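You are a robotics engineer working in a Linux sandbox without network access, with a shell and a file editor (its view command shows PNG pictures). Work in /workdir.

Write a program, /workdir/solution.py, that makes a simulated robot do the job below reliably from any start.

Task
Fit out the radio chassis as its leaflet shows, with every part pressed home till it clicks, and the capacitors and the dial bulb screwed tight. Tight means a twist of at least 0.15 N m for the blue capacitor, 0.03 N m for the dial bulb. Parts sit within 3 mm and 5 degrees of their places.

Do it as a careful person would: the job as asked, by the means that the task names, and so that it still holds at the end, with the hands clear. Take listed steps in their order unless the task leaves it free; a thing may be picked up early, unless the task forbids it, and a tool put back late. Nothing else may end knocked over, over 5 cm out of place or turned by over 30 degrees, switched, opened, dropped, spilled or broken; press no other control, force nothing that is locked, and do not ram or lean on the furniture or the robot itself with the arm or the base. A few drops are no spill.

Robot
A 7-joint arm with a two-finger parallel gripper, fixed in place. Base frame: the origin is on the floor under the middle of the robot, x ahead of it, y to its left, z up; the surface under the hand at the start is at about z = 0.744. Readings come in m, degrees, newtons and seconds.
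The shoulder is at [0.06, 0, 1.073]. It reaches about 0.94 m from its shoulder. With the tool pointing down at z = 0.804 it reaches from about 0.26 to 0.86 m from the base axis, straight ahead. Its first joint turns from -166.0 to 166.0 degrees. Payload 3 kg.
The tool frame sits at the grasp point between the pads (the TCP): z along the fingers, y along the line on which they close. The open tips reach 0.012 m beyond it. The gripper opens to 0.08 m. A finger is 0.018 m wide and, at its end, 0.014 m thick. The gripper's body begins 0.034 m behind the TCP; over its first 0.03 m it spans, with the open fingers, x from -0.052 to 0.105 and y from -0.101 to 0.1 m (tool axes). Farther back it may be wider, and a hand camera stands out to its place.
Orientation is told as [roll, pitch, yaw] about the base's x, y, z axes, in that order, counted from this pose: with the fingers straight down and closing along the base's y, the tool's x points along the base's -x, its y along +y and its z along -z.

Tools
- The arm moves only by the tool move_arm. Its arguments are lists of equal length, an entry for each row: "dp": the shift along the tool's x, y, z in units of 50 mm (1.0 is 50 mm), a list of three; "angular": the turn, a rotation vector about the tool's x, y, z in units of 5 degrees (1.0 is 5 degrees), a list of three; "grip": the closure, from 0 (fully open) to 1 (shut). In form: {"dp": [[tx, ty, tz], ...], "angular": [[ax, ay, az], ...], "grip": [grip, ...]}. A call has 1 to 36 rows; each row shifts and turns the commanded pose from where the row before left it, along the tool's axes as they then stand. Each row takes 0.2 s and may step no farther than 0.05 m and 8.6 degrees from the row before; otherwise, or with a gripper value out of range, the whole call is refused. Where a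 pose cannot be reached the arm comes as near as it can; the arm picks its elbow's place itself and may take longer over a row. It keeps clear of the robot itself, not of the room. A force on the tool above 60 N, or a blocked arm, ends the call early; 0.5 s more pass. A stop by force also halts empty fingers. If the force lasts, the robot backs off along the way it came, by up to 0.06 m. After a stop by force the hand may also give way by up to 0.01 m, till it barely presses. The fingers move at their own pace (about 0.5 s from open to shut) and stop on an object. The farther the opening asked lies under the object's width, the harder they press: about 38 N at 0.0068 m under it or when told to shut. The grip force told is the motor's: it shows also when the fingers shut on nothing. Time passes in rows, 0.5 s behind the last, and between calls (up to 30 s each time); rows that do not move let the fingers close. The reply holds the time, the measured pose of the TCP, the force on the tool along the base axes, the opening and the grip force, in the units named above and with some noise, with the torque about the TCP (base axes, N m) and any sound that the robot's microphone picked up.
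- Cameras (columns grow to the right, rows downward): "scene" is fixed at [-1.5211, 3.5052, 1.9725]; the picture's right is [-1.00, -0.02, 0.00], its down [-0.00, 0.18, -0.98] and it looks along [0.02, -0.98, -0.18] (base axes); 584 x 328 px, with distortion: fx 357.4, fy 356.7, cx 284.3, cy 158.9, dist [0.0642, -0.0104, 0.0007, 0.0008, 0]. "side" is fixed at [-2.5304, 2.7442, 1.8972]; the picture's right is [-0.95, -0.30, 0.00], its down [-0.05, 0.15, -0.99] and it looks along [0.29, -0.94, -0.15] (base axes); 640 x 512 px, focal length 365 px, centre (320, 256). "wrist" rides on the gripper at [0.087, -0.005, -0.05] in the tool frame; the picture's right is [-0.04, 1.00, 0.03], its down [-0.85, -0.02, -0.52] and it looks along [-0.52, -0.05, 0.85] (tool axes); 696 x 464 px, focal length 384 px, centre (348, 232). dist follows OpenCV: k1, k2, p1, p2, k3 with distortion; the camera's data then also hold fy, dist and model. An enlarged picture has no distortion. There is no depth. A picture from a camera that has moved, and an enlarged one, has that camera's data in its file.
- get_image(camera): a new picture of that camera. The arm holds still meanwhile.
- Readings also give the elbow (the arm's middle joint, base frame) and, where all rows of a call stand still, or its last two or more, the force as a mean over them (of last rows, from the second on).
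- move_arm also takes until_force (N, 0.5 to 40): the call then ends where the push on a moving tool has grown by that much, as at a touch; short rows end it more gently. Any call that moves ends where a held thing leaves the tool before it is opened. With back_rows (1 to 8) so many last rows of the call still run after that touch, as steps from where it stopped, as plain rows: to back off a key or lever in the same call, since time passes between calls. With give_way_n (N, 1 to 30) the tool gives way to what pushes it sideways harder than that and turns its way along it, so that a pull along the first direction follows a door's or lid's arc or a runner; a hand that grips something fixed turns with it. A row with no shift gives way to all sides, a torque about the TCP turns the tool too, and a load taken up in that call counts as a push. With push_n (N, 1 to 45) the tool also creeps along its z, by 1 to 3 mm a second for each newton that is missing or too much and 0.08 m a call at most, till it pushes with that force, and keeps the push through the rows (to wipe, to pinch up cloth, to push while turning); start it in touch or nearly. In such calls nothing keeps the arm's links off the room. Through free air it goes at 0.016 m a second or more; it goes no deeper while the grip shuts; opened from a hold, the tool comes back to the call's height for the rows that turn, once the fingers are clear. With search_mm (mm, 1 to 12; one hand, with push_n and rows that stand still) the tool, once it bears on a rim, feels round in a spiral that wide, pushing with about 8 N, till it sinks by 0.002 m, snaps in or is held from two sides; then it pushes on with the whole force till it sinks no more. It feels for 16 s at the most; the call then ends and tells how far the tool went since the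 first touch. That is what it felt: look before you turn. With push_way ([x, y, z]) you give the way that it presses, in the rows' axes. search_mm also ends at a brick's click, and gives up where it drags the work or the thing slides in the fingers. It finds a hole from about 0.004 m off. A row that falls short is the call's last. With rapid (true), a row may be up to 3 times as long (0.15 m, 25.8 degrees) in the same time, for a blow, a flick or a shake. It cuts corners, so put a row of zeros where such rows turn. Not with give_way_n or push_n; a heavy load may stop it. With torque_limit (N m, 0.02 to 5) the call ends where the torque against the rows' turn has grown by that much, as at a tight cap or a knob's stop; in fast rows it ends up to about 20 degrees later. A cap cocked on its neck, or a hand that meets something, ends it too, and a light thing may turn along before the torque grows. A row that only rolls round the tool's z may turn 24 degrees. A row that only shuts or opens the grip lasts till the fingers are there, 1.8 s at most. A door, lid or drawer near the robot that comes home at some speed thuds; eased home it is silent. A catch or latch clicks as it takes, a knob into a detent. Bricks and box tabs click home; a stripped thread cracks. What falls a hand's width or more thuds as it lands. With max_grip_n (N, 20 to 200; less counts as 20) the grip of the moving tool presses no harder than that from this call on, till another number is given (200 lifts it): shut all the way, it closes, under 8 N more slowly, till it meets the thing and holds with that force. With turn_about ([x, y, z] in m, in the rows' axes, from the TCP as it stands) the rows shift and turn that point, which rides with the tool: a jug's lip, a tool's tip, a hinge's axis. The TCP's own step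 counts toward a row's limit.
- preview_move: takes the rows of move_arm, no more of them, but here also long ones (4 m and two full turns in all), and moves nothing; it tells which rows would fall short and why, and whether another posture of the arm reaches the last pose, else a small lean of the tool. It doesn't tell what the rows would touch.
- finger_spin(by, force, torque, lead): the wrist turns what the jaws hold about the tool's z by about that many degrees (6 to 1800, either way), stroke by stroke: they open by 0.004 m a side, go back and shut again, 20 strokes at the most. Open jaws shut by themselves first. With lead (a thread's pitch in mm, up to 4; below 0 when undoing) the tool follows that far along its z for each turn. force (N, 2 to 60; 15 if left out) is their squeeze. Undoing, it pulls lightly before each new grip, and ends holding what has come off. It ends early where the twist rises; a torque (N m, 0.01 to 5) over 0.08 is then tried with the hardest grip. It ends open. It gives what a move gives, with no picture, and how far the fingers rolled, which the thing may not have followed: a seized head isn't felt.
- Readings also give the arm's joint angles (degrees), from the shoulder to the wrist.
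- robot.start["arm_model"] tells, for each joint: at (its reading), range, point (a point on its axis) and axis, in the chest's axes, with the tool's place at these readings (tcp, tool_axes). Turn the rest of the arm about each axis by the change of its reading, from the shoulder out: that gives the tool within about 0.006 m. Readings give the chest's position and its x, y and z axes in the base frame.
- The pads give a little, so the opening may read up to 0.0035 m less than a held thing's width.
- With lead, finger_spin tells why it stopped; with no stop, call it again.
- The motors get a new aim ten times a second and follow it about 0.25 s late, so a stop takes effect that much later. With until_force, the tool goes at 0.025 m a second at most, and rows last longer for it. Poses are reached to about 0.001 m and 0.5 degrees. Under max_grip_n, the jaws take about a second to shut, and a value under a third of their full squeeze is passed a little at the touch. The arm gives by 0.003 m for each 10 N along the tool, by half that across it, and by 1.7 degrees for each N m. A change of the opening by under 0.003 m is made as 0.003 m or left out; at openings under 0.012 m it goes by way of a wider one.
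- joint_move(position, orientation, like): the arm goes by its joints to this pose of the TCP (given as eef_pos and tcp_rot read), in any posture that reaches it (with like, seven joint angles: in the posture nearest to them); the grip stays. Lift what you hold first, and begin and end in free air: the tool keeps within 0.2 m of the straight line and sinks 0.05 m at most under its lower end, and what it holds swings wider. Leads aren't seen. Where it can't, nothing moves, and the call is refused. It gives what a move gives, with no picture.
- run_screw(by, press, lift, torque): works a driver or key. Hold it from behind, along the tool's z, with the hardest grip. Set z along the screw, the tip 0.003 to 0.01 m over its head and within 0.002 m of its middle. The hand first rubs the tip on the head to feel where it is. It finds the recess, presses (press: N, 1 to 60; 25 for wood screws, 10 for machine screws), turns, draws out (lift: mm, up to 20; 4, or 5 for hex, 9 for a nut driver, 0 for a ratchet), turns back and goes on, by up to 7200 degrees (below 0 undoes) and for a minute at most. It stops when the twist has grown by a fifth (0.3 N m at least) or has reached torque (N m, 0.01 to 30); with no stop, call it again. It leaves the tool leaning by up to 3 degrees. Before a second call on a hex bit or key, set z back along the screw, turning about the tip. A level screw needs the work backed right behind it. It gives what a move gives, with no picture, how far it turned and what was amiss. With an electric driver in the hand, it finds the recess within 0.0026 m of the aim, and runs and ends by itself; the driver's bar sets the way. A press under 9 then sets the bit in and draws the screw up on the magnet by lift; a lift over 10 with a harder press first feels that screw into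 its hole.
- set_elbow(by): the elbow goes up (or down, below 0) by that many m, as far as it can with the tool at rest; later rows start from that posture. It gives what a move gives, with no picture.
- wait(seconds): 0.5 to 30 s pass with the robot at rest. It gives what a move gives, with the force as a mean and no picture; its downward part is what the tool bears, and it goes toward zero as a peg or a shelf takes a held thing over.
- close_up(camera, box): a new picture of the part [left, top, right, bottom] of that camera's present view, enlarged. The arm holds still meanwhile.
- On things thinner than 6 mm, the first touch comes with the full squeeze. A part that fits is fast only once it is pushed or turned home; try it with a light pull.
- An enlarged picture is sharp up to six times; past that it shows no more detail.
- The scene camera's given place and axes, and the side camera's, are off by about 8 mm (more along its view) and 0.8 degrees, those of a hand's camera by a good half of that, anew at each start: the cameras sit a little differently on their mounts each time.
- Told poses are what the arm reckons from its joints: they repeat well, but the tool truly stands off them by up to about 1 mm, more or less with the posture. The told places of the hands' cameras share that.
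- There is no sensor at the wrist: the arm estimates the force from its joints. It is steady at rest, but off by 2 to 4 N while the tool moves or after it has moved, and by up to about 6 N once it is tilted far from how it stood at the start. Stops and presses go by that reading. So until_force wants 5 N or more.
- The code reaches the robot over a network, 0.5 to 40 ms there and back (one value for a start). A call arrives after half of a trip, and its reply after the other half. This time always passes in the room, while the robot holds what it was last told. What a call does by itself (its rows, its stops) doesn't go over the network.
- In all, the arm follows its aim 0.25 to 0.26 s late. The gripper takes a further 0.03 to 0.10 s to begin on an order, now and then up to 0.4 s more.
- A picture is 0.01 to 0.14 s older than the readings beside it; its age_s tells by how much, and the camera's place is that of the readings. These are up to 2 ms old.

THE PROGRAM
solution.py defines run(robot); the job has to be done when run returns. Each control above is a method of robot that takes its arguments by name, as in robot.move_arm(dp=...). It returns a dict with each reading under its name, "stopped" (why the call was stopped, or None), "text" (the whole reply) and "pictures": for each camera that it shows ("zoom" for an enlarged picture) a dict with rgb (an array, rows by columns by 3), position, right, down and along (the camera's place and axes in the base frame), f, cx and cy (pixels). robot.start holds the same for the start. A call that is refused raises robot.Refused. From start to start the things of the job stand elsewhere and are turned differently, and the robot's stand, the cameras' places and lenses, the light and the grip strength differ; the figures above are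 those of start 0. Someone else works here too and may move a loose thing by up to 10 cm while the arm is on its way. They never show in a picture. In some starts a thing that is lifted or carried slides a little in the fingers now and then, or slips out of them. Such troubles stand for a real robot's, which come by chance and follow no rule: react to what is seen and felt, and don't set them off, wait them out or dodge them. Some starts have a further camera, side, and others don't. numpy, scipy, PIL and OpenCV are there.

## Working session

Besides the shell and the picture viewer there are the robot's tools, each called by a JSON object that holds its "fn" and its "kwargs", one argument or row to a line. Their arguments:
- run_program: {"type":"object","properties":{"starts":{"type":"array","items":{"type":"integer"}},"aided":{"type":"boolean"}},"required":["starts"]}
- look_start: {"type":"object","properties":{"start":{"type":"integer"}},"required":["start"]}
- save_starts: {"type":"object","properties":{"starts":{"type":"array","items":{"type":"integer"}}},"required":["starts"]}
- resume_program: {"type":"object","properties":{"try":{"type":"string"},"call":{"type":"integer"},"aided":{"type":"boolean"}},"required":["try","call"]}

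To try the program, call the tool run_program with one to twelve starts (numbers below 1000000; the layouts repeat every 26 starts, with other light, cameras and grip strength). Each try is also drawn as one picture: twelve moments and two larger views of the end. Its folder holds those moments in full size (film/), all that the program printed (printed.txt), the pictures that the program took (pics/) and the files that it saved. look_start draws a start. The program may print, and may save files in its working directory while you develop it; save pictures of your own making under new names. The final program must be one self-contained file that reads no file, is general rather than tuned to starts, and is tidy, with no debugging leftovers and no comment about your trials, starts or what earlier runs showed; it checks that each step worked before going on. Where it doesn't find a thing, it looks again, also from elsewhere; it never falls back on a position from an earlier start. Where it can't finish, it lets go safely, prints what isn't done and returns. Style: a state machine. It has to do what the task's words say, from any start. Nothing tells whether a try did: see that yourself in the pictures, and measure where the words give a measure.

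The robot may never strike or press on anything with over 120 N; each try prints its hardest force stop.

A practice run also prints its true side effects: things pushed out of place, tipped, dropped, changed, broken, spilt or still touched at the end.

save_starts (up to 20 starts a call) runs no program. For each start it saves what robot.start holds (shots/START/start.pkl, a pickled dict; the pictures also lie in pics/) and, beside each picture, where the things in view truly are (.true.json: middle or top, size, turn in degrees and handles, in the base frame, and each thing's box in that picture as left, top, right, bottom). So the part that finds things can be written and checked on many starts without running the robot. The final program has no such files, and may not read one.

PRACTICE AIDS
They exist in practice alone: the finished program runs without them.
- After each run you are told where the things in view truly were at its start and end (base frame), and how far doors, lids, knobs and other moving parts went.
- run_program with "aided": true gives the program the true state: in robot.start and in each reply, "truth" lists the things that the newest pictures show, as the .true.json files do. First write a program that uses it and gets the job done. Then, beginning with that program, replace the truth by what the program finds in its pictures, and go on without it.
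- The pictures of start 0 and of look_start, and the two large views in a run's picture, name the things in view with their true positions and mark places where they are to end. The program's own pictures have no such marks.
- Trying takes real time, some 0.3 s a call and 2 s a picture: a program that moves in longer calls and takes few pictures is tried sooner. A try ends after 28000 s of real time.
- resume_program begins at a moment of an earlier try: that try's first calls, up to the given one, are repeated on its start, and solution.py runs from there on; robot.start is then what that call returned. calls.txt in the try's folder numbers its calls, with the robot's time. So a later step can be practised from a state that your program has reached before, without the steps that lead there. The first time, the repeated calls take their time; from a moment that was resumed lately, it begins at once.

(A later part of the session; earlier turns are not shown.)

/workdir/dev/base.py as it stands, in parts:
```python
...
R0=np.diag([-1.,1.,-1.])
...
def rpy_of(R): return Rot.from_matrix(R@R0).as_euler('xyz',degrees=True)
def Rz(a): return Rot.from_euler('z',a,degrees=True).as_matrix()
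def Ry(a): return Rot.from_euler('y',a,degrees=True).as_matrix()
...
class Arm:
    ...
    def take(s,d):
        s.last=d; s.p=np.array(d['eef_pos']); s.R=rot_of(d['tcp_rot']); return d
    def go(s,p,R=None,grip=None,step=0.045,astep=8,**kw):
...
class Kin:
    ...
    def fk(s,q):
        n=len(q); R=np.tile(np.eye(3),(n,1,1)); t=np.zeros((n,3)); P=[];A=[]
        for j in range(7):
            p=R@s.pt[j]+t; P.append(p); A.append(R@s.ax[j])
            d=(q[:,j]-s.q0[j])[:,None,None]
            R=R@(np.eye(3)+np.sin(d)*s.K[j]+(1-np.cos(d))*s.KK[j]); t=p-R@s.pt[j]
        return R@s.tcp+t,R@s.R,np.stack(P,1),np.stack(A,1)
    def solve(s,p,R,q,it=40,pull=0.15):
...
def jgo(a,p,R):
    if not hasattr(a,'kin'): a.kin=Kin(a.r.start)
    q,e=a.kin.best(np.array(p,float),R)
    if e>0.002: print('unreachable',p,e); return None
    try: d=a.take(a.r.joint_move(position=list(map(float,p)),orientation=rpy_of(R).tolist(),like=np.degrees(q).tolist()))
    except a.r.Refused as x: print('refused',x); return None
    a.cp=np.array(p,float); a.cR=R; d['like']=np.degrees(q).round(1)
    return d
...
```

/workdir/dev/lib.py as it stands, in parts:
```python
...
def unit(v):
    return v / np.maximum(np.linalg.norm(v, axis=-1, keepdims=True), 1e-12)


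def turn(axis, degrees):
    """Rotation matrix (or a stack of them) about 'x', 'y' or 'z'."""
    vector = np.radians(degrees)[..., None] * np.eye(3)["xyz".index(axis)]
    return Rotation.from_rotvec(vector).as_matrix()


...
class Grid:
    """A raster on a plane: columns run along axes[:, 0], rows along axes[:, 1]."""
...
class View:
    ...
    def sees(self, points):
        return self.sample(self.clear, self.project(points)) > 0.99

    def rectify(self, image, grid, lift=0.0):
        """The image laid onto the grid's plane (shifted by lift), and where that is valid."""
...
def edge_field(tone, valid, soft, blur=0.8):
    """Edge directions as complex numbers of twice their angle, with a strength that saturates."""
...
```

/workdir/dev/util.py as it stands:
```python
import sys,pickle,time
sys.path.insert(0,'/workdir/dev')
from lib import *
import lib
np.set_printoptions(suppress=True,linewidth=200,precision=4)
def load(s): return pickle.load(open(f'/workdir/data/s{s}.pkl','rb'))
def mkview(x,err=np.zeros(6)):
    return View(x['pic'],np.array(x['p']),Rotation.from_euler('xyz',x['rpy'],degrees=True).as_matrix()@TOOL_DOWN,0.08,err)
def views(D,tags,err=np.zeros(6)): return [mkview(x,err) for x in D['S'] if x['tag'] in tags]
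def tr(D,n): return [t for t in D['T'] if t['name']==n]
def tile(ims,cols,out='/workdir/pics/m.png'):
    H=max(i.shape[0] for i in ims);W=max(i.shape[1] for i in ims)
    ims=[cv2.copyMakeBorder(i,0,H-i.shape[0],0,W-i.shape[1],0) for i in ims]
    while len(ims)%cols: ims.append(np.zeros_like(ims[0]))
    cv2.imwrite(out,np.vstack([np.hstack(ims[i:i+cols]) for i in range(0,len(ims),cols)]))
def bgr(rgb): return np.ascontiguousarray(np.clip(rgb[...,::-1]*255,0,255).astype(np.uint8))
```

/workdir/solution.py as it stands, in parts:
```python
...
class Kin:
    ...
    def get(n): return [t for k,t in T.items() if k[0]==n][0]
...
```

View /workdir/pics/m.png

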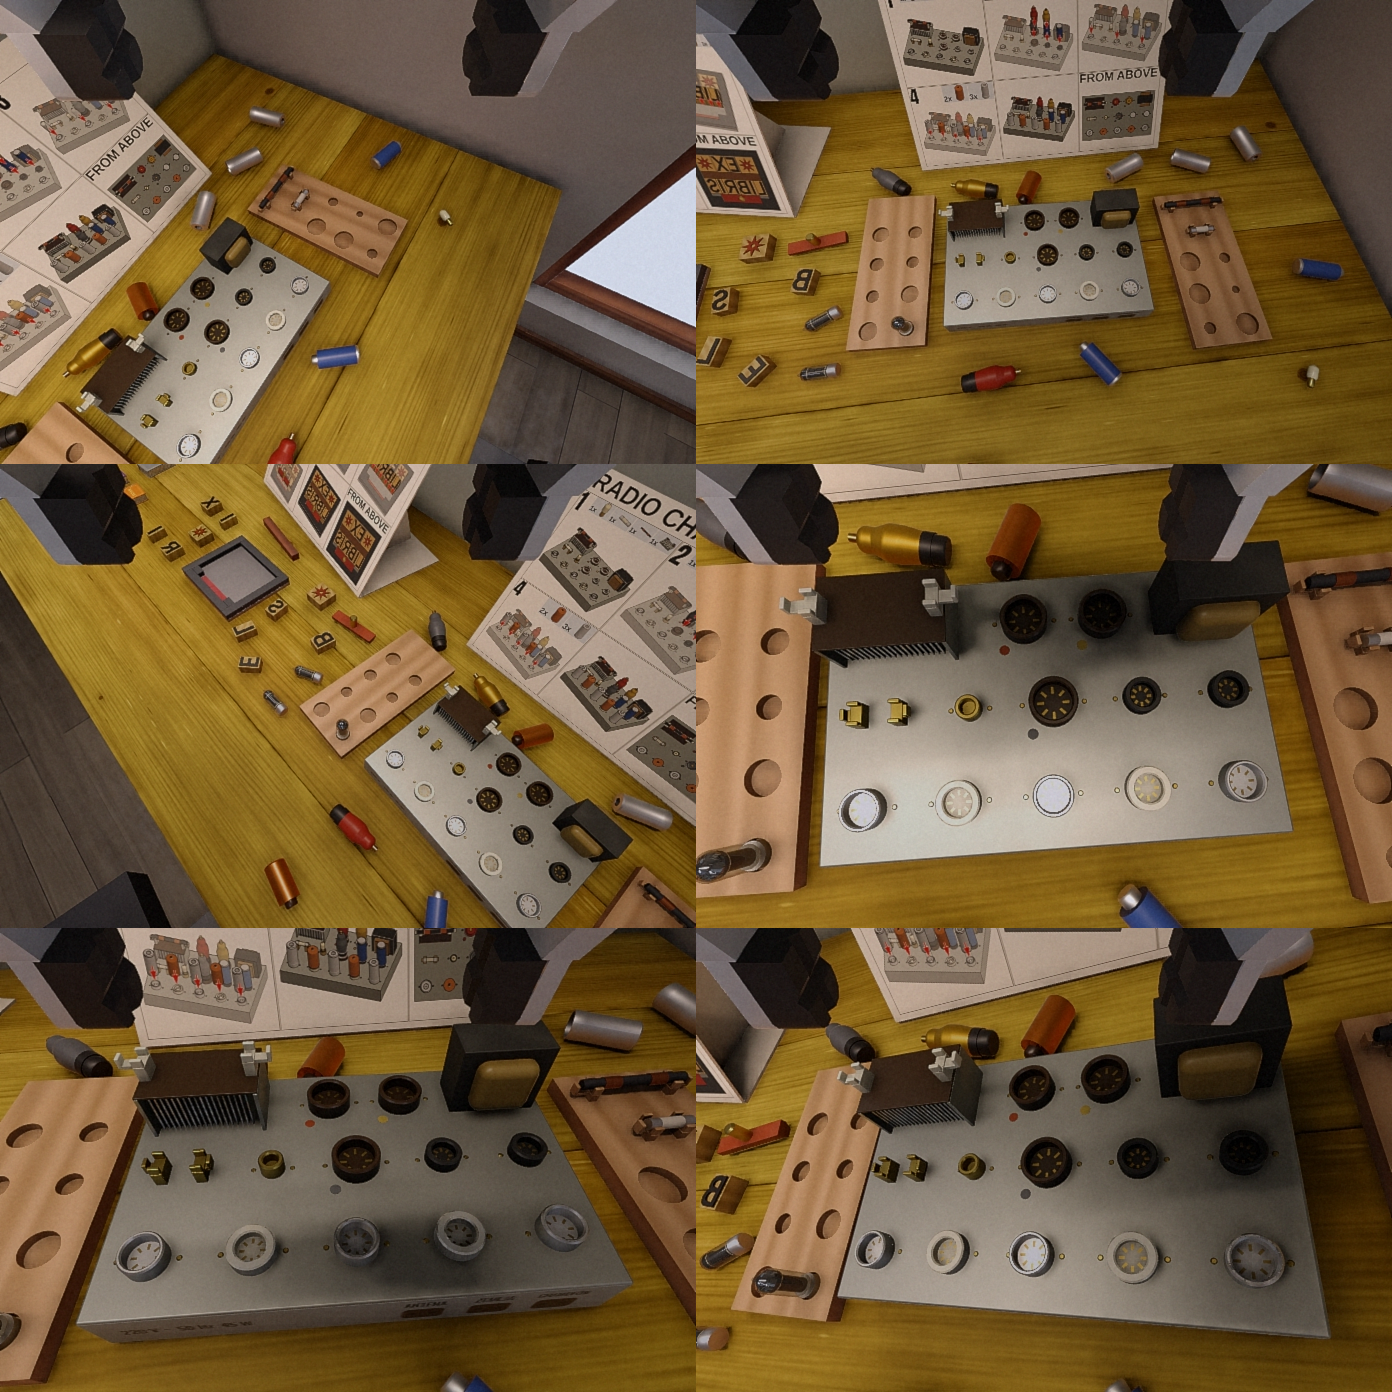

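```bash
cd /workdir && cat dev/t4.py; echo ------; cat dev/t3.py; echo -----; tail -40 solution.py
```

```text
from util import *
cal=pickle.load(open('data/cal.pkl','rb')); c,e=cal[0]
S=pickle.load(open('data/parts0.pkl','rb')); ims=[]
P={'red':[0.452, 0.067, 0.7595],'glass':[0.467, 0.314, 0.754],'coil':[0.332, 0.068, 0.7595],'cap':[0.468, -0.083, 0.7575],'bulb':[0.439, -0.382, 0.751],'fuse':[0.664, -0.266, 0.772],'rod':[0.715, -0.262, 0.772]}
for n,p in P.items():
    z=[x for x in S if x[0]==n][0][2]; v=View(z,np.array([0,0,5.]),np.eye(3),0.08,e); v.clear[:]=1; p=np.array(p)
    g=Grid(p,np.eye(3),(-.03,.03),(-.03,.03),0.0002); w,m=v.rectify(v.tone,g)
    E=edge_field(w,m,0.05,1.5); a=np.degrees(np.angle(E.sum()))/2+90
    if n in('fuse','rod'): a=95
    k=2 if n in('bulb','fuse') else 1
    g=Grid(p,turn('z',a),(-.055*.94/k,.055*.94/k),(-.02*.94/k,.02*.94/k),0.000125*.94/k); im=bgr(v.rectify(v.rgb,g)[0]*1.4)
    for x in range(0,im.shape[1],40*k): im[::4,x+(20 if k==2 else 0)*2 if x+40<im.shape[1] else x]=(0,255,0)
    for y in range(0,im.shape[0],40*k): im[y,::4]=(0,255,0)
    cv2.putText(im,f'{n} {a:.0f} {8*k}px/mm',(5,20),0,0.6,(255,255,255),1); ims.append(im[:320,:880])
tile(ims,2)
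------
from util import *
cal=pickle.load(open('data/cal.pkl','rb'))
for s in (0,2,5,8,10,13):
    D=load(s); ch=tr(D,'radio chassis')[0]; c,e=cal[s]; V=views(D,['grid','cal'],e)
    z0=ch['foot_top_z'][0]; b=azimuth(c.origin)
    g=Grid(UP*z0,turn('z',b),(0.33,0.45),(-0.3,0.3),0.001); sc=[]
    zs=np.arange(-5,6)*MM
    for dz in zs:
        W=[v.rectify(v.tone[...,0],g,dz) for v in V]
        H=np.array([np.clip(cv2.GaussianBlur(w,(0,0),0.8)-cv2.GaussianBlur(w,(0,0),3),-.05,.05)*cv2.erode(m.astype(np.uint8),np.ones((13,13))) for w,m in W])
        sc.append((H.sum(0)**2).sum()/(H**2).sum())
    print(s,'table dz',round(peak(np.array(sc)[None])[1]-5,2),'plate-truth',round((c.world([0,0,PLATE_TOP])[2]-z0)*1000,1),'scale',round(c.scale,4),ch['size'],ch['foot_top_z'],[ (t['name'][:6],t['size']) for t in D['T'] if t['name'] in('parts holder','black aerial rod')])
    # plate edges
    g=Grid(c.world([0,0,PLATE_TOP]),turn('z',c.yaw),(-.17*c.scale,.17*c.scale),(-.11*c.scale,.11*c.scale),0.00025*c.scale)
    v=views(D,['cal'],e)[0]; w,m=v.rectify(v.tone,g)
    px=np.linalg.norm(np.diff(w[60:300].mean(0),axis=0),axis=1); py=np.linalg.norm(np.diff(w[:,600:900].mean(1),axis=0),axis=1)
    print('   edges',(np.argmax(px[:80])+.5)/4-170,(np.argmax(px[1280:])+1280.5)/4-170,(np.argmax(py[:80])+.5)/4-110,(np.argmax(py[815:])+815.5)/4-110)
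-----
    a.r.wait(seconds=0.5); d=a.r.get_image(camera='wrist'); return d['pictures']['wrist'],d.get('truth')
def run(robot):
    a=Arm(robot); m=mount(robot.start); S=[]; T={}
    def note(tr):
        for t in tr:
            if not any(k[0]==t['name'] and np.linalg.norm(np.array(k[1])-t['centre'])<0.01 for k in T): T[(t['name'],tuple(t['centre']))]=t
    def grab(tag):
        d=robot.wait(seconds=0.5); g=robot.get_image(camera='wrist'); w=g['pictures']['wrist']; note(g['truth'])
        S.append(dict(tag=tag,pic=w,p=d['eef_pos'],rpy=d['tcp_rot'],q=d['joint angles'],truth=g['truth'])); return w
    def shot(tag,*v):
        d=jgo(a,*view(m,*v))
        if d is None: return
        if d['stopped']: print('STOP',tag,len(S),d['stopped'],d['eef_pos'])
        return grab(tag)
    def get(n): return [t for k,t in T.items() if k[0]==n][0]
    note(robot.start['truth'])
    p=a.p.copy(); p[2]=1.22
    for yaw in (0,70,-70):
        if robot.start['joint angles'][6]-yaw>115: continue
        a.go(p,Rz(yaw)@R0); grab('find')
    c=np.array(get('radio chassis')['centre']); c[2]-=0.01
    b=np.degrees(np.arctan2(c[1],c[0]-0.06))
    eye=np.array([0.06+0.33*np.cos(np.radians(b)),0.33*np.sin(np.radians(b)),1.33])
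    for az,lean in ((-55,28),(0,26),(55,28)):
        shot('over',eye,0,b+az,lean)
    for az,lean,roll in ((0,12,0),(0,38,0),(45,30,-40),(-45,30,40),(-80,25,0),(90,25,0),(170,18,0)):
        shot('cal',c,0.27,b+az,lean,roll)
    u=np.array(get('parts holder')['centre'])-get('valve holder')['centre']; u[2]=0; u/=np.linalg.norm(u); v=np.array([-u[1],u[0],0]); az=np.degrees(np.arctan2(v[1],v[0]))
    c[2]=0.745; c=c+v*max(0,0.58-c@v)
    for dv,lean,sg in ((-0.24,0,1),(-0.08,4,-1),(0.12,14,1)):
        for du in (-0.40,-0.24,-0.08,0.08,0.24)[::sg]:
            t=c+dv*v+du*u; r=np.hypot(t[0]-0.06,t[1])
            l=max(lean,np.degrees(np.arcsin(np.clip((r-0.52)/0.62,0,1))))
            shot('grid',t,0.42,np.degrees(np.arctan2(t[1],t[0]-0.06)) if l>lean else az,l)
    if not any(k[0]=='radio leaflet' for k in T): shot('x',c+0.35*v+[0,0,.13],0.5,az,50)
    lf=get('radio leaflet')
    w=shot('leaf',lf['centre'],0.5,lf['yaw']+90,50)
    if w is not None: S.append(dict(tag='leafz',pic=zoom(robot,'wrist',w,lf['centre'],1.7)['pictures']['zoom']))
    st={k:v for k,v in robot.start.items() if k!='pictures'}; st['pictures']={'wrist':robot.start['pictures']['wrist']}
    pickle.dump(dict(S=S,T=list(T.values()),start=st),open('survey.pkl','wb'))
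```

```bash
cd /workdir && cat > dev/t5.py <<'P'
from util import *
cal=pickle.load(open('data/cal.pkl','rb')); c,e=cal[0]
D=load(0); V=views(D,['grid','cal'],e); ims=[]
for t in D['T']:
    if not any(k in t['name'] for k in('valve','can','capac','bulb','coil')) or 'holder' in t['name'] or t['tilt']<40: continue
    p=np.array(t['centre'])
    v=max([v for v in V if v.sees(p[None])[0]],key=lambda v:unit(v.eye-p)[2])
    g=Grid(p,np.eye(3),(-.02,.02),(-.02,.02),0.0005); w,m=v.rectify(v.tone,g)
    E=edge_field(w,m,0.1,1.5); a=np.degrees(np.angle(E.sum()))/2+90
    g=Grid(p,turn('z',a),(-.055,.055),(-.03,.03),0.00035); im=bgr(v.rectify(v.rgb,g)[0]*1.4)
    im[im.shape[0]//2,::4]=(0,255,0)
    cv2.putText(im,f"{t['name']} {p[:2]} {a:.0f}",(5,15),0,0.45,(255,255,255),1); ims.append(im)
tile(ims,4)
P
python3 dev/t5.py
```

```text
(no output)
```

View /workdir/pics/m.png

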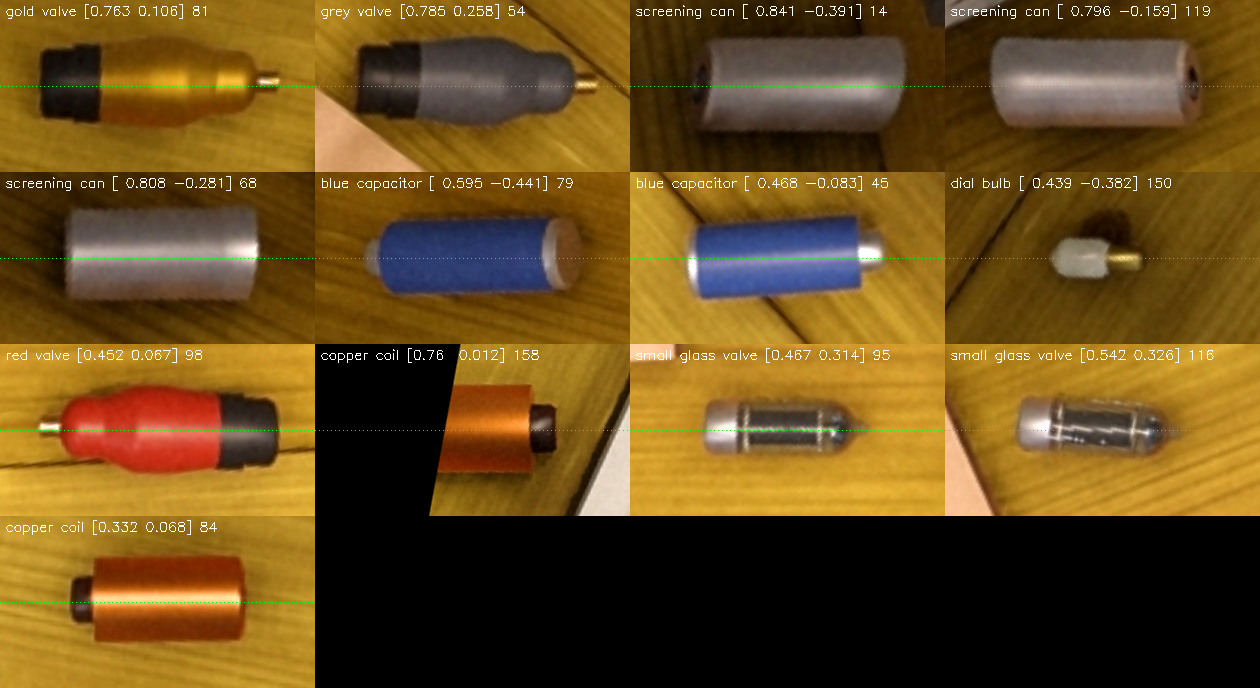

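```bash
cd /workdir && python3 -c "
import sys; sys.path.insert(0,'dev')
from util import *
c,e=pickle.load(open('data/cal.pkl','rb'))[0]; print(c.origin.tolist(),c.yaw,c.scale,e)"
cat > dev/ph.py <<'P'
SC=0.9405; ZT=0.7443; CO=np.array([0.6201,-0.0120,0.7443]); CY=-87.0
def cw(x,y,z): return CO+Rz(CY)@np.array([x,y,z])*SC*1e-3
def hd(a): return np.array([np.cos(np.radians(a)),np.sin(np.radians(a)),0])
UPV=np.array([0,0,1.]); LOG=[]
def say(tag,d,full=False):
    t=d['text']
    extra=[l for l in t.split('\n') if not any(l.startswith(k) for k in('clock','eef_pos','tcp_rot','ft_force','wrist_torque','grip_width','finger_force','joint angles','elbow','chest'))]
    print(tag,np.round(d['eef_pos'],4),np.round(d['tcp_rot'],1),'F',d['ft_force'],'T',d['wrist_torque'],'w',d['grip_width'],d['finger_force'],'|',d['stopped'],'|',' / '.join(extra)[:600])
def pic(a,tag):
    d=a.r.wait(seconds=0.5); g=a.r.get_image(camera='wrist')
    LOG.append(dict(tag=tag,pic=g['pictures']['wrist'],p=d['eef_pos'],rpy=d['tcp_rot'],w=d['grip_width'],truth=g.get('truth')))
    pickle.dump(LOG,open('log.pkl','wb'))
    for t in g.get('truth') or []:
        if np.linalg.norm(np.array(t['centre'])-d['eef_pos'])<0.09 and 'chassis' not in t['name']: print('   ',tag,t['name'],t['centre'],t['tilt'],t['yaw'],t['foot_top_z'])
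def gr(w): return float(np.clip(1-w/0.08,0,1))
def pick(a,c,az,L,dia,h,th=45,flip=False,**kw):
    R=Rz(az)@Ry(th)@R0
    if flip: R=R@Rz(180)
    p=np.array(c)+hd(az)*(h-L/2)*SC*1e-3; p[2]=max(p[2],ZT+0.0165); off=p[2]-c[2]
    a.go(a.cp,grip=gr(dia*1e-3+0.016))
    jgo(a,p+0.16*UPV,R); a.go(p+0.02*UPV); say('down',a.go(p,step=0.004,until_force=6))
    say('close',a.go(p,grip=1,**kw)); say('lift',a.go(p+0.16*UPV,step=0.03)); pic(a,'held')
    return off
def stand(a,spot,az,dia,h,off,th=45,h2=None):
    R=Rz(az)@Ry(th-90)@R0; p=np.array(spot)+UPV*h*SC*1e-3-hd(az)*off
    jgo(a,p+0.12*UPV,R); a.go(p+0.01*UPV); pic(a,'over'); say('set',a.go(p-0.004*UPV,step=0.002,until_force=5))
    say('open',a.go(a.cp,grip=gr(dia*1e-3+0.016))); pic(a,'stood')
    p=np.array(spot)+UPV*(h2 or h)*SC*1e-3
    a.go(p,Rz(az)@R0); pic(a,'top'); say('close',a.go(p,grip=1))
def carry(a,to,yaw,h):
    a.go(a.cp+0.16*UPV,step=0.03)
    p=to+UPV*h*SC*1e-3
    jgo(a,p+0.09*UPV,Rz(yaw)@R0); a.go(p+0.004*UPV); pic(a,'hover')
def leave(a,dia):
    a.go(a.cp,grip=gr(dia*1e-3+0.016)); a.go(a.cp+0.04*UPV); pic(a,'left'); a.go(a.cp+0.1*UPV)
def still(a,n,**kw):
    d=a.take(a.r.move_arm(dp=[[0,0,0]]*n,angular=[[0,0,0]]*n,grip=[a.grip]*n,**kw)); a.cp=a.p.copy(); a.cR=a.R.copy(); return d
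P
cat > dev/p1.py <<'P'
def run(robot):
    a=Arm(robot); spot=[0.43,-0.22,ZT]
    # capacitor
    off=pick(a,[0.468,-0.083,0.7575],221,72,28,56); stand(a,spot,-20,28,56,off)
    carry(a,cw(68,0,56),0,56)
    for i in range(3): say('in',a.go(a.cp-0.02*UPV,step=0.002,until_force=6))
    pic(a,'in'); say('push',still(a,8,push_n=10))
    for by in (360,360,720):
        d=a.take(robot.finger_spin(by=by,force=20,torque=0.2,lead=1.5)); say('spin',d); a.cp=a.p.copy(); a.cR=a.R.copy(); pic(a,'spun')
    leave(a,28)
    # red valve
    off=pick(a,[0.452,0.067,0.760],278,87,30,47); stand(a,spot,-20,33,47,off,h2=69)
    carry(a,cw(-12.2,64,56),90,69)
    for i in range(7): say('in',a.go(a.cp-0.02*UPV,step=0.002,until_force=6))
    pic(a,'in'); say('push',still(a,8,push_n=40)); say('pull',a.go(a.cp+0.014*UPV,step=0.002)); leave(a,33)
    # coil
    off=pick(a,[0.332,0.068,0.7595],83,64,32,48); stand(a,spot,-20,32,48,off)
    carry(a,cw(-64,-64,56),0,48)
    for i in range(7): say('in',a.go(a.cp-0.02*UPV,step=0.002,until_force=6))
    pic(a,'in'); say('push',still(a,8,push_n=40)); leave(a,32)
P
cat dev/base.py dev/ph.py dev/p1.py > solution.py
```

```text
[0.6203220719722573, -0.011910904957260647, 0.7445114766674815] 272.49858050192057 0.940869636509156 [ 0.0001  0.005   0.0042 -0.0052  0.006   0.0093]
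```

{"fn": "run_program", "kwargs": {
  "starts": [0],
  "aided": true
}}

```text
start 0: the program ran to its end; ended at 154 s after 126 calls; force stops 5, the hardest at 92 N; side effects: none; picture: runs/010_start0/film.png
truly, at the start (base frame, m): radio chassis middle [0.62, -0.012, 0.793], turned -87.0 degrees; gold valve middle [0.763, 0.106, 0.76], turned -32.0 degrees; grey valve middle [0.785, 0.258, 0.76], turned -124.0 degrees; screening can middle [0.841, -0.391, 0.76], turned -166.0 degrees; screening can middle [0.796, -0.159, 0.76], turned 119.0 degrees; screening can middle [0.808, -0.281, 0.76], turned -112.0 degrees; blue capacitor middle [0.595, -0.441, 0.758], turned 78.0 degrees; blue capacitor middle [0.468, -0.083, 0.758], turned -139.0 degrees; dial bulb middle [0.439, -0.382, 0.751], turned 152.0 degrees; white fuse middle [0.664, -0.266, 0.772], turned 95.0 degrees; black aerial rod middle [0.715, -0.262, 0.772], turned 95.0 degrees; parts holder middle [0.613, -0.27, 0.759], turned -85.0 degrees
truly, at the end (base frame, m): radio chassis middle [0.624, -0.01, 0.793], turned -88.0 degrees; grey valve middle [0.785, 0.258, 0.76], turned -124.0 degrees; copper coil middle [0.506, -0.069, 0.775], turned 164.0 degrees; parts holder middle [0.613, -0.27, 0.759], turned -85.0 degrees; valve holder middle [0.624, 0.226, 0.752], turned -88.0 degrees; radio leaflet middle [0.93, -0.005, 0.883], turned -85.0 degrees
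d by as much as was asked; the commanded pose now lies on the row's line, as far along as the tool got
in [ 0.5068 -0.0693  0.7707] [ -0.7  -0.6 -20.2] F [0.0, 1.0, 3.1] T [-0.17, 0.19, -0.04] w 0.0301 38.2 | stopped in row 3: the force on the tool changed by as much as was asked; the commanded pose now lies on the row's line, as far along as the tool got | joints allow a turn about the tool's z of: [270.0, -60.0] / stops so far: 5, the hardest at 92 N / stopped in row 3: the force on the tool changed by as much as was asked; the commanded pose now lies on the row's line, as far along as the tool got
in [ 0.5067 -0.0693  0.7707] [ -0.7  -0.6 -20.1] F [0.2, 0.8, 3.0] T [-0.14, 0.19, -0.02] w 0.0301 37.8 | stopped in row 3: the force on the tool changed by as much as was asked; the commanded pose now lies on the row's line, as far along as the tool got | joints allow a turn about the tool's z of: [270.0, -60.0] / stops so far: 5, the hardest at 92 N / stopped in row 3: the force on the tool changed by as much as was asked; the commanded pose now lies on the row's line, as far along as the tool got
in [ 0.5067 -0.0693  0.7707] [ -0.7  -0.6 -20.1] F [0.5, 0.9, 3.0] T [-0.16, 0.24, -0.02] w 0.0301 38.4 | stopped in row 3: the force on the tool changed by as much as was asked; the commanded pose now lies on the row's line, as far along as the tool got | joints allow a turn about the tool's z of: [270.0, -60.0] / stops so far: 5, the hardest at 92 N / stopped in row 3: the force on the tool changed by as much as was asked; the commanded pose now lies on the row's line, as far along as the tool got
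in [ 0.5069 -0.0693  0.7707] [ -0.7  -0.6 -20.2] F [0.0, 1.0, 2.8] T [-0.14, 0.14, 0.02] w 0.0301 37.7 | stopped in row 3: the force on the tool changed by as much as was asked; the commanded pose now lies on the row's line, as far along as the tool got | joints allow a turn about the tool's z of: [270.0, -60.0] / stops so far: 5, the hardest at 92 N / stopped in row 3: the force on the tool changed by as much as was asked; the commanded pose now lies on the row's line, as far along as the tool got
    in copper coil [0.506, -0.069, 0.775] 1 163.0 [0.744, 0.805]
push [ 0.5074 -0.0694  0.7706] [ -0.5  -0.5 -20. ] F [-5.6, 2.0, 38.6] T [0.1, 0.25, 0.03] w 0.0301 37.8 | None | mean force: [-5.07, 1.73, 34.03] / joints allow a turn about the tool's z of: [270.0, -70.0] / stops so far: 5, the hardest at 92 N
    left copper coil [0.506, -0.069, 0.775] 0 164.0 [0.745, 0.805]
```

```bash
cd /workdir && sed -e 's/joints allow a turn about the tool.s z of: \[[^]]*\]//; s/the force on the tool changed by as much as was asked; the commanded pose now lies on the row.s line, as far along as the tool got/UF/g' runs/010_start0/printed.txt | cut -c1-520
```

```text
down [ 0.4542 -0.0958  0.7606] [ 1.00e-01  4.50e+01 -1.39e+02] F [1.2, 0.9, -0.4] T [-0.05, 0.26, 0.16] w 0.044 0.1 | None | 
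close [ 0.4542 -0.0958  0.7606] [ 1.00e-01  4.50e+01 -1.39e+02] F [1.1, 0.9, -0.2] T [-0.08, 0.26, 0.14] w 0.0254 38.1 | None | mean force: [1.13, 0.91, -0.14] / 
lift [ 0.4532 -0.0956  0.9215] [ 1.00e-01  4.49e+01 -1.39e+02] F [1.8, 0.8, -1.2] T [-0.04, 0.25, 0.08] w 0.0254 38.1 | None | 
    held blue capacitor [0.467, -0.084, 0.918] 90 140.0 [0.905, 0.931]
refused it found no way there; nothing moved
    over blue capacitor [0.44, -0.207, 0.804] 90 150.0 [0.791, 0.817]
set [ 0.4267 -0.2188  0.7938] [ 1.00e-01  4.50e+01 -1.39e+02] F [1.8, 0.6, 0.5] T [0.02, 0.3, 0.09] w 0.0254 38.5 | None | 
open [ 0.4267 -0.2187  0.7937] [ 1.00e-01  4.50e+01 -1.39e+02] F [1.9, 0.6, 0.9] T [0.02, 0.28, 0.1] w 0.0435 0.0 | None | mean force: [1.89, 0.61, 0.85] / 
    stood blue capacitor [0.434, -0.213, 0.758] 90 131.0 [0.745, 0.771]
    top blue capacitor [0.434, -0.213, 0.758] 90 131.0 [0.745, 0.771]
close [ 0.4302 -0.2195  0.7981] [ -0.1  -0.1 -20.1] F [0.8, 0.7, 0.9] T [0.06, 0.09, 0.11] w 0.0 29.6 | None | mean force: [0.76, 0.63, 0.87] / 
in [ 0.6237 -0.0756  0.8344] [-0.1  0.1 -0.2] F [1.1, 0.7, 0.5] T [-0.11, 0.02, 0.09] w 0.0 28.7 | None | 
in [ 0.6237 -0.0757  0.8143] [-0.1  0.2 -0.2] F [0.5, 1.3, 1.0] T [-0.14, -0.03, 0.06] w 0.0 29.9 | None | 
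in [ 0.6237 -0.0757  0.8085] [-0.1  0.1 -0.2] F [0.0, 0.9, 1.3] T [-0.1, -0.06, 0.06] w 0.0 29.2 | stopped in row 6: UF |  / stopped in row 6: UF
push [ 0.6236 -0.0757  0.8085] [ 0.   0.  -0.1] F [-4.3, 1.9, 11.3] T [-0.01, 0.11, 0.03] w 0.0 28.9 | None | mean force: [-4.02, 1.79, 9.88] / 
spin [ 0.622  -0.0755  0.8087] [ 0.   0.  -0.1] F [-0.4, 1.1, 1.8] T [-0.06, -0.02, 0.04] w 0.0 29.3 | the jaws are shut, and hold nothing | mean force: [0.58, 1.27, 2.13] / fingers rolled: 0.0 / strokes: 0 / stopped: the jaws are shut, and hold nothing
spin [ 0.622  -0.0755  0.8087] [ 0.   0.  -0.1] F [0.4, 1.0, 0.6] T [-0.08, -0.02, 0.02] w 0.0 29.2 | the jaws are shut, and hold nothing | mean force: [0.4, 1.05, 0.55] / fingers rolled: 0.0 / strokes: 0 / stopped: the jaws are shut, and hold nothing
spin [ 0.622  -0.0755  0.8087] [ 0.   0.  -0.1] F [0.4, 1.1, 0.5] T [-0.07, -0.03, 0.02] w 0.0 29.9 | the jaws are shut, and hold nothing | mean force: [0.4, 1.03, 0.54] / fingers rolled: 0.0 / strokes: 0 / stopped: the jaws are shut, and hold nothing
down [0.4523 0.0637 0.7826] [  0.5  45.2 -81.4] F [0.3, 0.0, 0.0] T [0.05, 0.09, -0.06] w 0.0467 0.1 | stopped in row 2: UF |  / stops so far: 1, the hardest at 60 N / stopped in row 2: UF
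close [0.4557 0.0583 0.7865] [  1.9  45.1 -80.6] F [1.6, -0.7, 5.6] T [-0.04, 0.04, 0.01] w 0.0 28.8 | stopped in row 1: the force on the tool passed its limit at 72 N (the readings are from after the stop); the commanded pose is now the measured one |  / stops so far: 2, the hardest at 72 N / stopped in row 1: the force on the tool passed its limit at 72 N (the readings are from after the stop); the commanded pose is now the measured one
lift [0.4513 0.0649 0.9207] [  1.5  45.  -80.9] F [1.0, 0.5, 0.0] T [-0.05, 0.1, 0.06] w 0.0 29.6 | None |  / stops so far: 2, the hardest at 72 N
    over blue capacitor [0.434, -0.213, 0.758] 90 131.0 [0.745, 0.771]
set [ 0.4299 -0.2199  0.7856] [  0.1 -44.9 -20.3] F [2.9, 3.1, 2.3] T [-0.32, 0.22, -0.14] w 0.0 28.8 | None |  / stops so far: 2, the hardest at 72 N
open [ 0.4296 -0.2199  0.7856] [  0.2 -44.9 -20. ] F [2.2, 2.6, -0.3] T [-0.25, 0.17, -0.15] w 0.0488 0.1 | None | mean force: [2.33, 2.63, 0.4] /  / stops so far: 2, the hardest at 72 N
    stood blue capacitor [0.438, -0.199, 0.757] 90 131.0 [0.739, 0.776]
    top blue capacitor [0.438, -0.199, 0.757] 90 131.0 [0.739, 0.776]
close [ 0.4286 -0.2197  0.8087] [ -0.1  -0.8 -19.9] F [2.1, 0.1, 0.4] T [-0.02, 0.18, 0.03] w 0.0 29.6 | None | mean force: [2.1, 0.06, 0.43] /  / stops so far: 2, the hardest at 72 N
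in [0.6793 0.0027 0.8464] [ 0.1 -0.2 89.9] F [0.7, 1.8, 1.3] T [-0.16, -0.09, 0.06] w 0.0 29.8 | None |  / stops so far: 2, the hardest at 72 N
in [0.6796 0.0027 0.8266] [ 0.1 -0.2 89.9] F [0.4, 1.5, 1.9] T [-0.28, -0.04, 0.11] w 0.0 29.2 | None |  / stops so far: 2, the hardest at 72 N
in [0.6794 0.0028 0.8116] [ 0.  -0.1 89.9] F [1.4, 1.3, 1.1] T [-0.21, 0.19, 0.1] w 0.0002 0.3 | stopped in row 11: the force on the tool passed its limit at 60 N (the readings are from after the stop); the commanded pose is now the measured one |  / stops so far: 3, the hardest at 72 N / stopped in row 11: the force on the tool passed its limit at 60 N (the readings are from after the stop); the commanded pose is now the measured one
in [0.6796 0.0028 0.8116] [ 0.  -0.1 89.9] F [1.4, 1.1, 1.3] T [-0.22, 0.2, 0.07] w 0.0 0.2 | stopped in row 3: UF |  / stops so far: 3, the hardest at 72 N / stopped in row 3: UF
in [0.6797 0.0029 0.8116] [ 0.  -0.1 89.9] F [1.5, 1.0, 1.1] T [-0.18, 0.21, 0.06] w 0.0 0.0 | stopped in row 3: UF |  / stops so far: 3, the hardest at 72 N / stopped in row 3: UF
in [0.6798 0.0029 0.8116] [ 0.  -0.1 89.9] F [1.4, 1.0, 1.2] T [-0.16, 0.21, 0.09] w 0.0 0.2 | stopped in row 3: UF |  / stops so far: 3, the hardest at 72 N / stopped in row 3: UF
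in [0.6799 0.0029 0.8116] [ 0.  -0.1 89.9] F [1.8, 1.0, 1.3] T [-0.13, 0.18, 0.15] w 0.0 0.1 | stopped in row 3: UF |  / stops so far: 3, the hardest at 72 N / stopped in row 3: UF
push [0.6821 0.0029 0.8115] [ 0.   0.  89.9] F [-7.8, 1.5, 40.6] T [-0.41, 0.89, 0.2] w 0.0013 4.7 | None | mean force: [-7.85, 1.16, 33.01] /  / stops so far: 3, the hardest at 72 N
pull [0.6847 0.0029 0.8114] [ 0.1  0.  89.9] F [1.7, 0.4, 1.8] T [-0.06, 0.05, 0.1] w 0.0002 0.6 | stopped in row 2: the force on the tool passed its limit at 60 N (the readings are from after the stop); the commanded pose is now the measured one |  / stops so far: 4, the hardest at 72 N / stopped in row 2: the force on the tool passed its limit at 60 N (the readings are from after the stop); the commanded pose is now the measured one
down [0.3336 0.0827 0.7606] [-0.1 44.9 83. ] F [0.4, 0.8, 1.5] T [-0.18, 0.01, -0.01] w 0.0493 0.0 | None |  / stops so far: 4, the hardest at 72 N
close [0.3337 0.0829 0.7609] [-0.1 44.9 83. ] F [0.6, 0.8, 1.6] T [-0.16, 0.02, -0.02] w 0.0298 37.5 | None | mean force: [0.53, 0.88, 1.63] /  / stops so far: 4, the hardest at 72 N
lift [0.3341 0.0824 0.9217] [ 0.  44.9 83. ] F [0.4, -0.3, 0.6] T [0.02, 0.09, -0.1] w 0.0298 38.0 | None |  / stops so far: 4, the hardest at 72 N
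    held copper coil [0.332, 0.068, 0.92] 90 105.0 [0.905, 0.935]
    over copper coil [0.43, -0.22, 0.786] 1 160.0 [0.756, 0.817]
set [ 0.4289 -0.2197  0.7884] [  0.  -44.9 -19.9] F [1.6, 2.3, 1.1] T [-0.15, 0.25, -0.2] w 0.0298 37.7 | stopped in row 8: UF |  / stops so far: 4, the hardest at 72 N / stopped in row 8: UF
open [ 0.4289 -0.2197  0.7884] [  0.1 -44.9 -19.9] F [1.6, 2.3, 0.5] T [-0.16, 0.22, -0.18] w 0.0477 0.0 | None | mean force: [1.68, 2.31, 0.54] /  / stops so far: 4, the hardest at 72 N
    stood copper coil [0.429, -0.22, 0.775] 0 160.0 [0.745, 0.805]
    top copper coil [0.429, -0.22, 0.775] 0 160.0 [0.745, 0.805]
close [ 0.4298 -0.2204  0.7892] [ -0.1  -0.2 -19.9] F [0.9, -0.3, 1.7] T [0.03, 0.07, -0.06] w 0.0301 38.0 | None | mean force: [0.87, -0.25, 1.64] /  / stops so far: 4, the hardest at 72 N
refused it found no way there; nothing moved
    hover copper coil [0.506, -0.068, 0.775] 1 163.0 [0.744, 0.805]
in [ 0.5069 -0.0689  0.7707] [ -0.7  -0.6 -20.2] F [1.4, 0.4, 4.9] T [-0.15, 0.16, -0.03] w 0.0301 37.7 | stopped in row 3: UF |  / stops so far: 5, the hardest at 92 N / stopped in row 3: UF
in [ 0.5067 -0.0688  0.7707] [ -0.7  -0.6 -20.1] F [0.6, 1.2, 3.1] T [-0.1, 0.19, -0.03] w 0.0301 37.9 | stopped in row 3: UF |  / stops so far: 5, the hardest at 92 N / stopped in row 3: UF
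in [ 0.5067 -0.0688  0.7707] [ -0.7  -0.6 -20.2] F [0.8, 1.0, 2.7] T [-0.14, 0.19, -0.01] w 0.0301 37.8 | stopped in row 3: UF |  / stops so far: 5, the hardest at 92 N / stopped in row 3: UF
in [ 0.5068 -0.0693  0.7707] [ -0.7  -0.6 -20.2] F [0.0, 1.0, 3.1] T [-0.17, 0.19, -0.04] w 0.0301 38.2 | stopped in row 3: UF |  / stops so far: 5, the hardest at 92 N / stopped in row 3: UF
in [ 0.5067 -0.0693  0.7707] [ -0.7  -0.6 -20.1] F [0.2, 0.8, 3.0] T [-0.14, 0.19, -0.02] w 0.0301 37.8 | stopped in row 3: UF |  / stops so far: 5, the hardest at 92 N / stopped in row 3: UF
in [ 0.5067 -0.0693  0.7707] [ -0.7  -0.6 -20.1] F [0.5, 0.9, 3.0] T [-0.16, 0.24, -0.02] w 0.0301 38.4 | stopped in row 3: UF |  / stops so far: 5, the hardest at 92 N / stopped in row 3: UF
in [ 0.5069 -0.0693  0.7707] [ -0.7  -0.6 -20.2] F [0.0, 1.0, 2.8] T [-0.14, 0.14, 0.02] w 0.0301 37.7 | stopped in row 3: UF |  / stops so far: 5, the hardest at 92 N / stopped in row 3: UF
    in copper coil [0.506, -0.069, 0.775] 1 163.0 [0.744, 0.805]
push [ 0.5074 -0.0694  0.7706] [ -0.5  -0.5 -20. ] F [-5.6, 2.0, 38.6] T [0.1, 0.25, 0.03] w 0.0301 37.8 | None | mean force: [-5.07, 1.73, 34.03] /  / stops so far: 5, the hardest at 92 N
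    left copper coil [0.506, -0.069, 0.775] 0 164.0 [0.745, 0.805]
```

View /workdir/runs/010_start0/film.png

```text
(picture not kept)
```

```bash
cd /workdir && ls runs/010_start0; sed -n '1,16p;92,118p' runs/010_start0/calls.txt | cut -c1-330
```

```text
calls.txt
film
film.png
log.pkl
pics
printed.txt
solution.py
1 0.9 s move_arm
2 4.2 s joint_move
3 5.6 s move_arm
4 7.3 s move_arm
5 8.7 s move_arm
6 10.4 s move_arm
7 11.5 s wait
8 11.5 s get_image
9 13.0 s move_arm
10 14.1 s wait
11 14.1 s get_image
12 16.2 s move_arm
13 17.1 s move_arm
14 18.2 s wait
15 18.2 s get_image
16 21.9 s move_arm
92 118.7 s wait
93 118.7 s get_image
94 124.2 s joint_move
95 125.3 s move_arm
96 126.3 s wait
97 126.4 s get_image
98 128.7 s move_arm
99 129.6 s move_arm
100 130.6 s wait
101 130.7 s get_image
102 132.4 s move_arm
103 133.4 s wait
104 133.5 s get_image
105 134.9 s move_arm
106 135.7 s move_arm
107 137.3 s move_arm
108 138.3 s wait
109 138.4 s get_image
110 139.4 s move_arm
111 140.6 s move_arm
112 141.6 s move_arm
113 142.7 s move_arm
114 143.8 s move_arm
115 144.9 s move_arm
116 146.1 s move_arm
117 147.1 s wait
118 147.1 s get_image
```

```bash
cd /workdir
cat >> dev/ph.py <<'P'
def best2(s,p,R,q0):
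    b=np.arctan2(p[1],p[0]-0.06)
    Q=np.array([[b,0.4,0,1.9,j5,0.9,j7] for j5 in(-1.2,0,1.2) for j7 in(-3,-1.5,0,1.4)]+[q0])
    q,e=s.solve(np.tile(p,(len(Q),1)),np.tile(R,(len(Q),1,1)),Q)
    u=(2*q-s.lo-s.hi)/(s.hi-s.lo); c=(u**6).sum(1)+0.3*q[:,2]**2+1000*e+0.05*np.abs(q-q0).sum(1)
    i=np.argmin(c); return q[i],c[i]
def jgo(a,p,R):
    if not hasattr(a,'kin'): a.kin=Kin(a.r.start)
    q0=np.radians(a.last['joint angles']); q,c=best2(a.kin,np.array(p,float),R,q0)
    assert c<4,(p,c)
    n=int(np.ceil(np.abs(q-q0).max()/0.8))
    for i in range(1,n+1):
        qi=q0+(q-q0)*i/n; t,Ri,_,_=a.kin.fk(qi[None]); t,Ri=(t[0],Ri[0]) if i<n else (p,R)
        t0=a.last['clock']
        d=a.take(a.r.joint_move(position=list(map(float,t)),orientation=rpy_of(Ri).tolist(),like=np.degrees(qi).tolist()))
        assert not d['stopped'],d['text']
        if i==n or np.abs(np.degrees(qi)-d['joint angles']).max()>2: print('   jgo',i,n,np.degrees(qi).round(),'dev',np.abs(np.degrees(qi)-d['joint angles']).max().round(1),round(d['clock']-t0,1))
    a.cp=np.array(p,float); a.cR=R
    return d
_stand=stand
def stand(a,spot,az,dia,h,off,th=45,h2=None):
    q0=np.radians(a.last['joint angles'])
    az=min((120,150,180,210,240,270),key=lambda z:best2(a.kin,np.array(spot)+0.05*UPV,Rz(z)@Ry(th-90)@R0,q0)[1]+best2(a.kin,np.array(spot)+0.05*UPV,Rz(z)@R0,q0)[1]) if az is None else az
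    _stand(a,spot,az,dia,h,off,th,h2)
P
cat > dev/p1.py <<'P'
def run(robot):
    a=Arm(robot); spot=[0.40,-0.22,ZT]
    # capacitor
    off=pick(a,[0.468,-0.083,0.7575],221,72,28,56); stand(a,spot,80,28,56,off)
    carry(a,cw(68,0,56),0,56)
    for i in range(3): say('in',a.go(a.cp-0.02*UPV,step=0.001,until_force=6))
    pic(a,'in'); say('push',still(a,8,push_n=10))
    for by in (360,360,720):
        d=a.take(robot.finger_spin(by=by,force=20,torque=0.2,lead=1.5)); say('spin',d); a.cp=a.p.copy(); a.cR=a.R.copy(); pic(a,'spun')
    leave(a,28)
    # coil
    off=pick(a,[0.332,0.068,0.7595],83,64,32,48); stand(a,spot,80,32,48,off)
    carry(a,cw(-64,-64,56),0,48)
    for i in range(3): say('in',a.go(a.cp-0.02*UPV,step=0.001,until_force=6))
    pic(a,'in'); say('push',still(a,8,push_n=40)); leave(a,32)
P
sed -i 's/CY=-87.0/CY=-87.45/' dev/ph.py
cat dev/base.py dev/ph.py dev/p1.py > solution.py
cat > dev/pr.sh <<'E'
#!/bin/bash
d=$(ls -d /workdir/runs/* | tail -1); [ -n "$1" ] && d=$1
sed -e 's/joints allow a turn about the tool.s z of: \[[^]]*\]//; s/the force on the tool changed by as much as was asked; the commanded pose now lies on the row.s line, as far along as the tool got/UF/g; s/\/ stopped in row [0-9]*: UF//' $d/printed.txt | cut -c1-600
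E
chmod +x dev/pr.sh
```

```text
(no output)
```

{"fn": "run_program", "kwargs": {
  "starts": [0],
  "aided": true
}}

```text
start 0: the program ran to its end; ended at 120 s after 93 calls; force stops 0; side effects: none; picture: runs/011_start0/film.png
truly, at the start (base frame, m): radio chassis middle [0.62, -0.012, 0.793], turned -87.0 degrees; gold valve middle [0.763, 0.106, 0.76], turned -32.0 degrees; grey valve middle [0.785, 0.258, 0.76], turned -124.0 degrees; screening can middle [0.841, -0.391, 0.76], turned -166.0 degrees; screening can middle [0.796, -0.159, 0.76], turned 119.0 degrees; screening can middle [0.808, -0.281, 0.76], turned -112.0 degrees; blue capacitor middle [0.595, -0.441, 0.758], turned 78.0 degrees; blue capacitor middle [0.468, -0.083, 0.758], turned -139.0 degrees; dial bulb middle [0.439, -0.382, 0.751], turned 152.0 degrees; white fuse middle [0.664, -0.266, 0.772], turned 95.0 degrees; black aerial rod middle [0.715, -0.262, 0.772], turned 95.0 degrees; parts holder middle [0.613, -0.27, 0.759], turned -85.0 degrees
truly, at the end (base frame, m): radio chassis middle [0.62, -0.012, 0.793], turned -87.0 degrees; grey valve middle [0.785, 0.258, 0.76], turned -124.0 degrees; small glass valve middle [0.524, 0.195, 0.78], turned 4.0 degrees; screening can middle [0.796, -0.159, 0.76], turned 119.0 degrees; screening can middle [0.808, -0.281, 0.76], turned -112.0 degrees; copper coil middle [0.76, 0.012, 0.76], turned 158.0 degrees; black aerial rod middle [0.715, -0.262, 0.772], turned 95.0 degrees; valve holder middle [0.624, 0.226, 0.752], turned -88.0 degrees; parts holder middle [0.613, -0.27, 0.759], turned -85.0 degrees; radio leaflet middle [0.93, -0.005, 0.883], turned -85.0 degrees
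ing left the tool; the commanded pose is now the measured one
   jgo 1 3 [  5.  -0.   3. 151. -11.  67. -65.] dev 14.2 2.8
   jgo 2 3 [ -22.    4.    2.  144.   12.   69. -108.] dev 5.0 1.9
   jgo 3 3 [ -49.    8.    2.  137.   36.   71. -151.] dev 2.5 1.7
    over blue capacitor [0.326, -0.221, 0.758] 90 -46.0 [0.74, 0.776]
set [ 0.4002 -0.2215  0.786 ] [  0.3 -45.   79.7] F [0.8, 0.6, -0.2] T [0.07, 0.08, 0.04] w 0.0 29.7 | None | joints allow a turn about the tool's z of: [290.0, -50.0]
open [ 0.4003 -0.2214  0.7857] [  0.3 -45.   79.7] F [0.9, 0.7, 0.2] T [0.03, 0.08, 0.04] w 0.0475 0.0 | None | mean force: [0.87, 0.66, 0.13] / joints allow a turn about the tool's z of: [290.0, -50.0]
    stood blue capacitor [0.326, -0.221, 0.758] 90 -46.0 [0.74, 0.776]
    top blue capacitor [0.326, -0.221, 0.758] 90 -46.0 [0.74, 0.776]
close [ 0.4    -0.2199  0.7902] [-0.1 -0.2 80.2] F [1.0, 1.0, 1.9] T [-0.23, 0.08, -0.02] w 0.0 27.0 | None | mean force: [1.03, 1.09, 1.86] / joints allow a turn about the tool's z of: [280.0, -140.0]
   jgo 1 3 [ -9.  -8. -12. 148.  -4.  40. -71.] dev 4.0 1.6
   jgo 2 3 [ -2.  -2.  -6. 142.  -2.  40. -33.] dev 6.1 1.6
   jgo 3 3 [  5.   4.  -0. 137.   0.  40.   5.] dev 6.2 1.6
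in [0.5572 0.0455 0.825 ] [ 0.1 -0.1  0.1] F [1.3, 0.8, 2.4] T [-0.02, 0.01, 0.02] w 0.0 26.6 | None | joints allow a turn about the tool's z of: [150.0, -260.0]
in [0.5576 0.0456 0.8088] [ 0.1 -0.1  0.1] F [1.1, 0.8, 2.8] T [-0.07, 0.13, 0.05] w 0.0 26.5 | stopped in row 20: the force on the tool changed by as much as was asked; the commanded pose now lies on the row's line, as far along as the tool got | joints allow a turn about the tool's z of: [160.0, -260.0] / stopped in row 20: the force on the tool changed by as much as was asked; the commanded pose now lies on the row's line, as far along as the tool got
in [0.5575 0.0455 0.8088] [ 0.  -0.1  0.1] F [0.8, 0.8, 2.5] T [-0.07, 0.11, 0.04] w 0.0 26.6 | stopped in row 3: the force on the tool changed by as much as was asked; the commanded pose now lies on the row's line, as far along as the tool got | joints allow a turn about the tool's z of: [160.0, -260.0] / stopped in row 3: the force on the tool changed by as much as was asked; the commanded pose now lies on the row's line, as far along as the tool got
push [0.5576 0.0457 0.8088] [0.  0.  0.1] F [-12.4, -0.9, 41.3] T [0.26, 0.64, -0.01] w 0.0 27.0 | None | mean force: [-10.84, -0.34, 35.01] / joints allow a turn about the tool's z of: [160.0, -260.0]
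```

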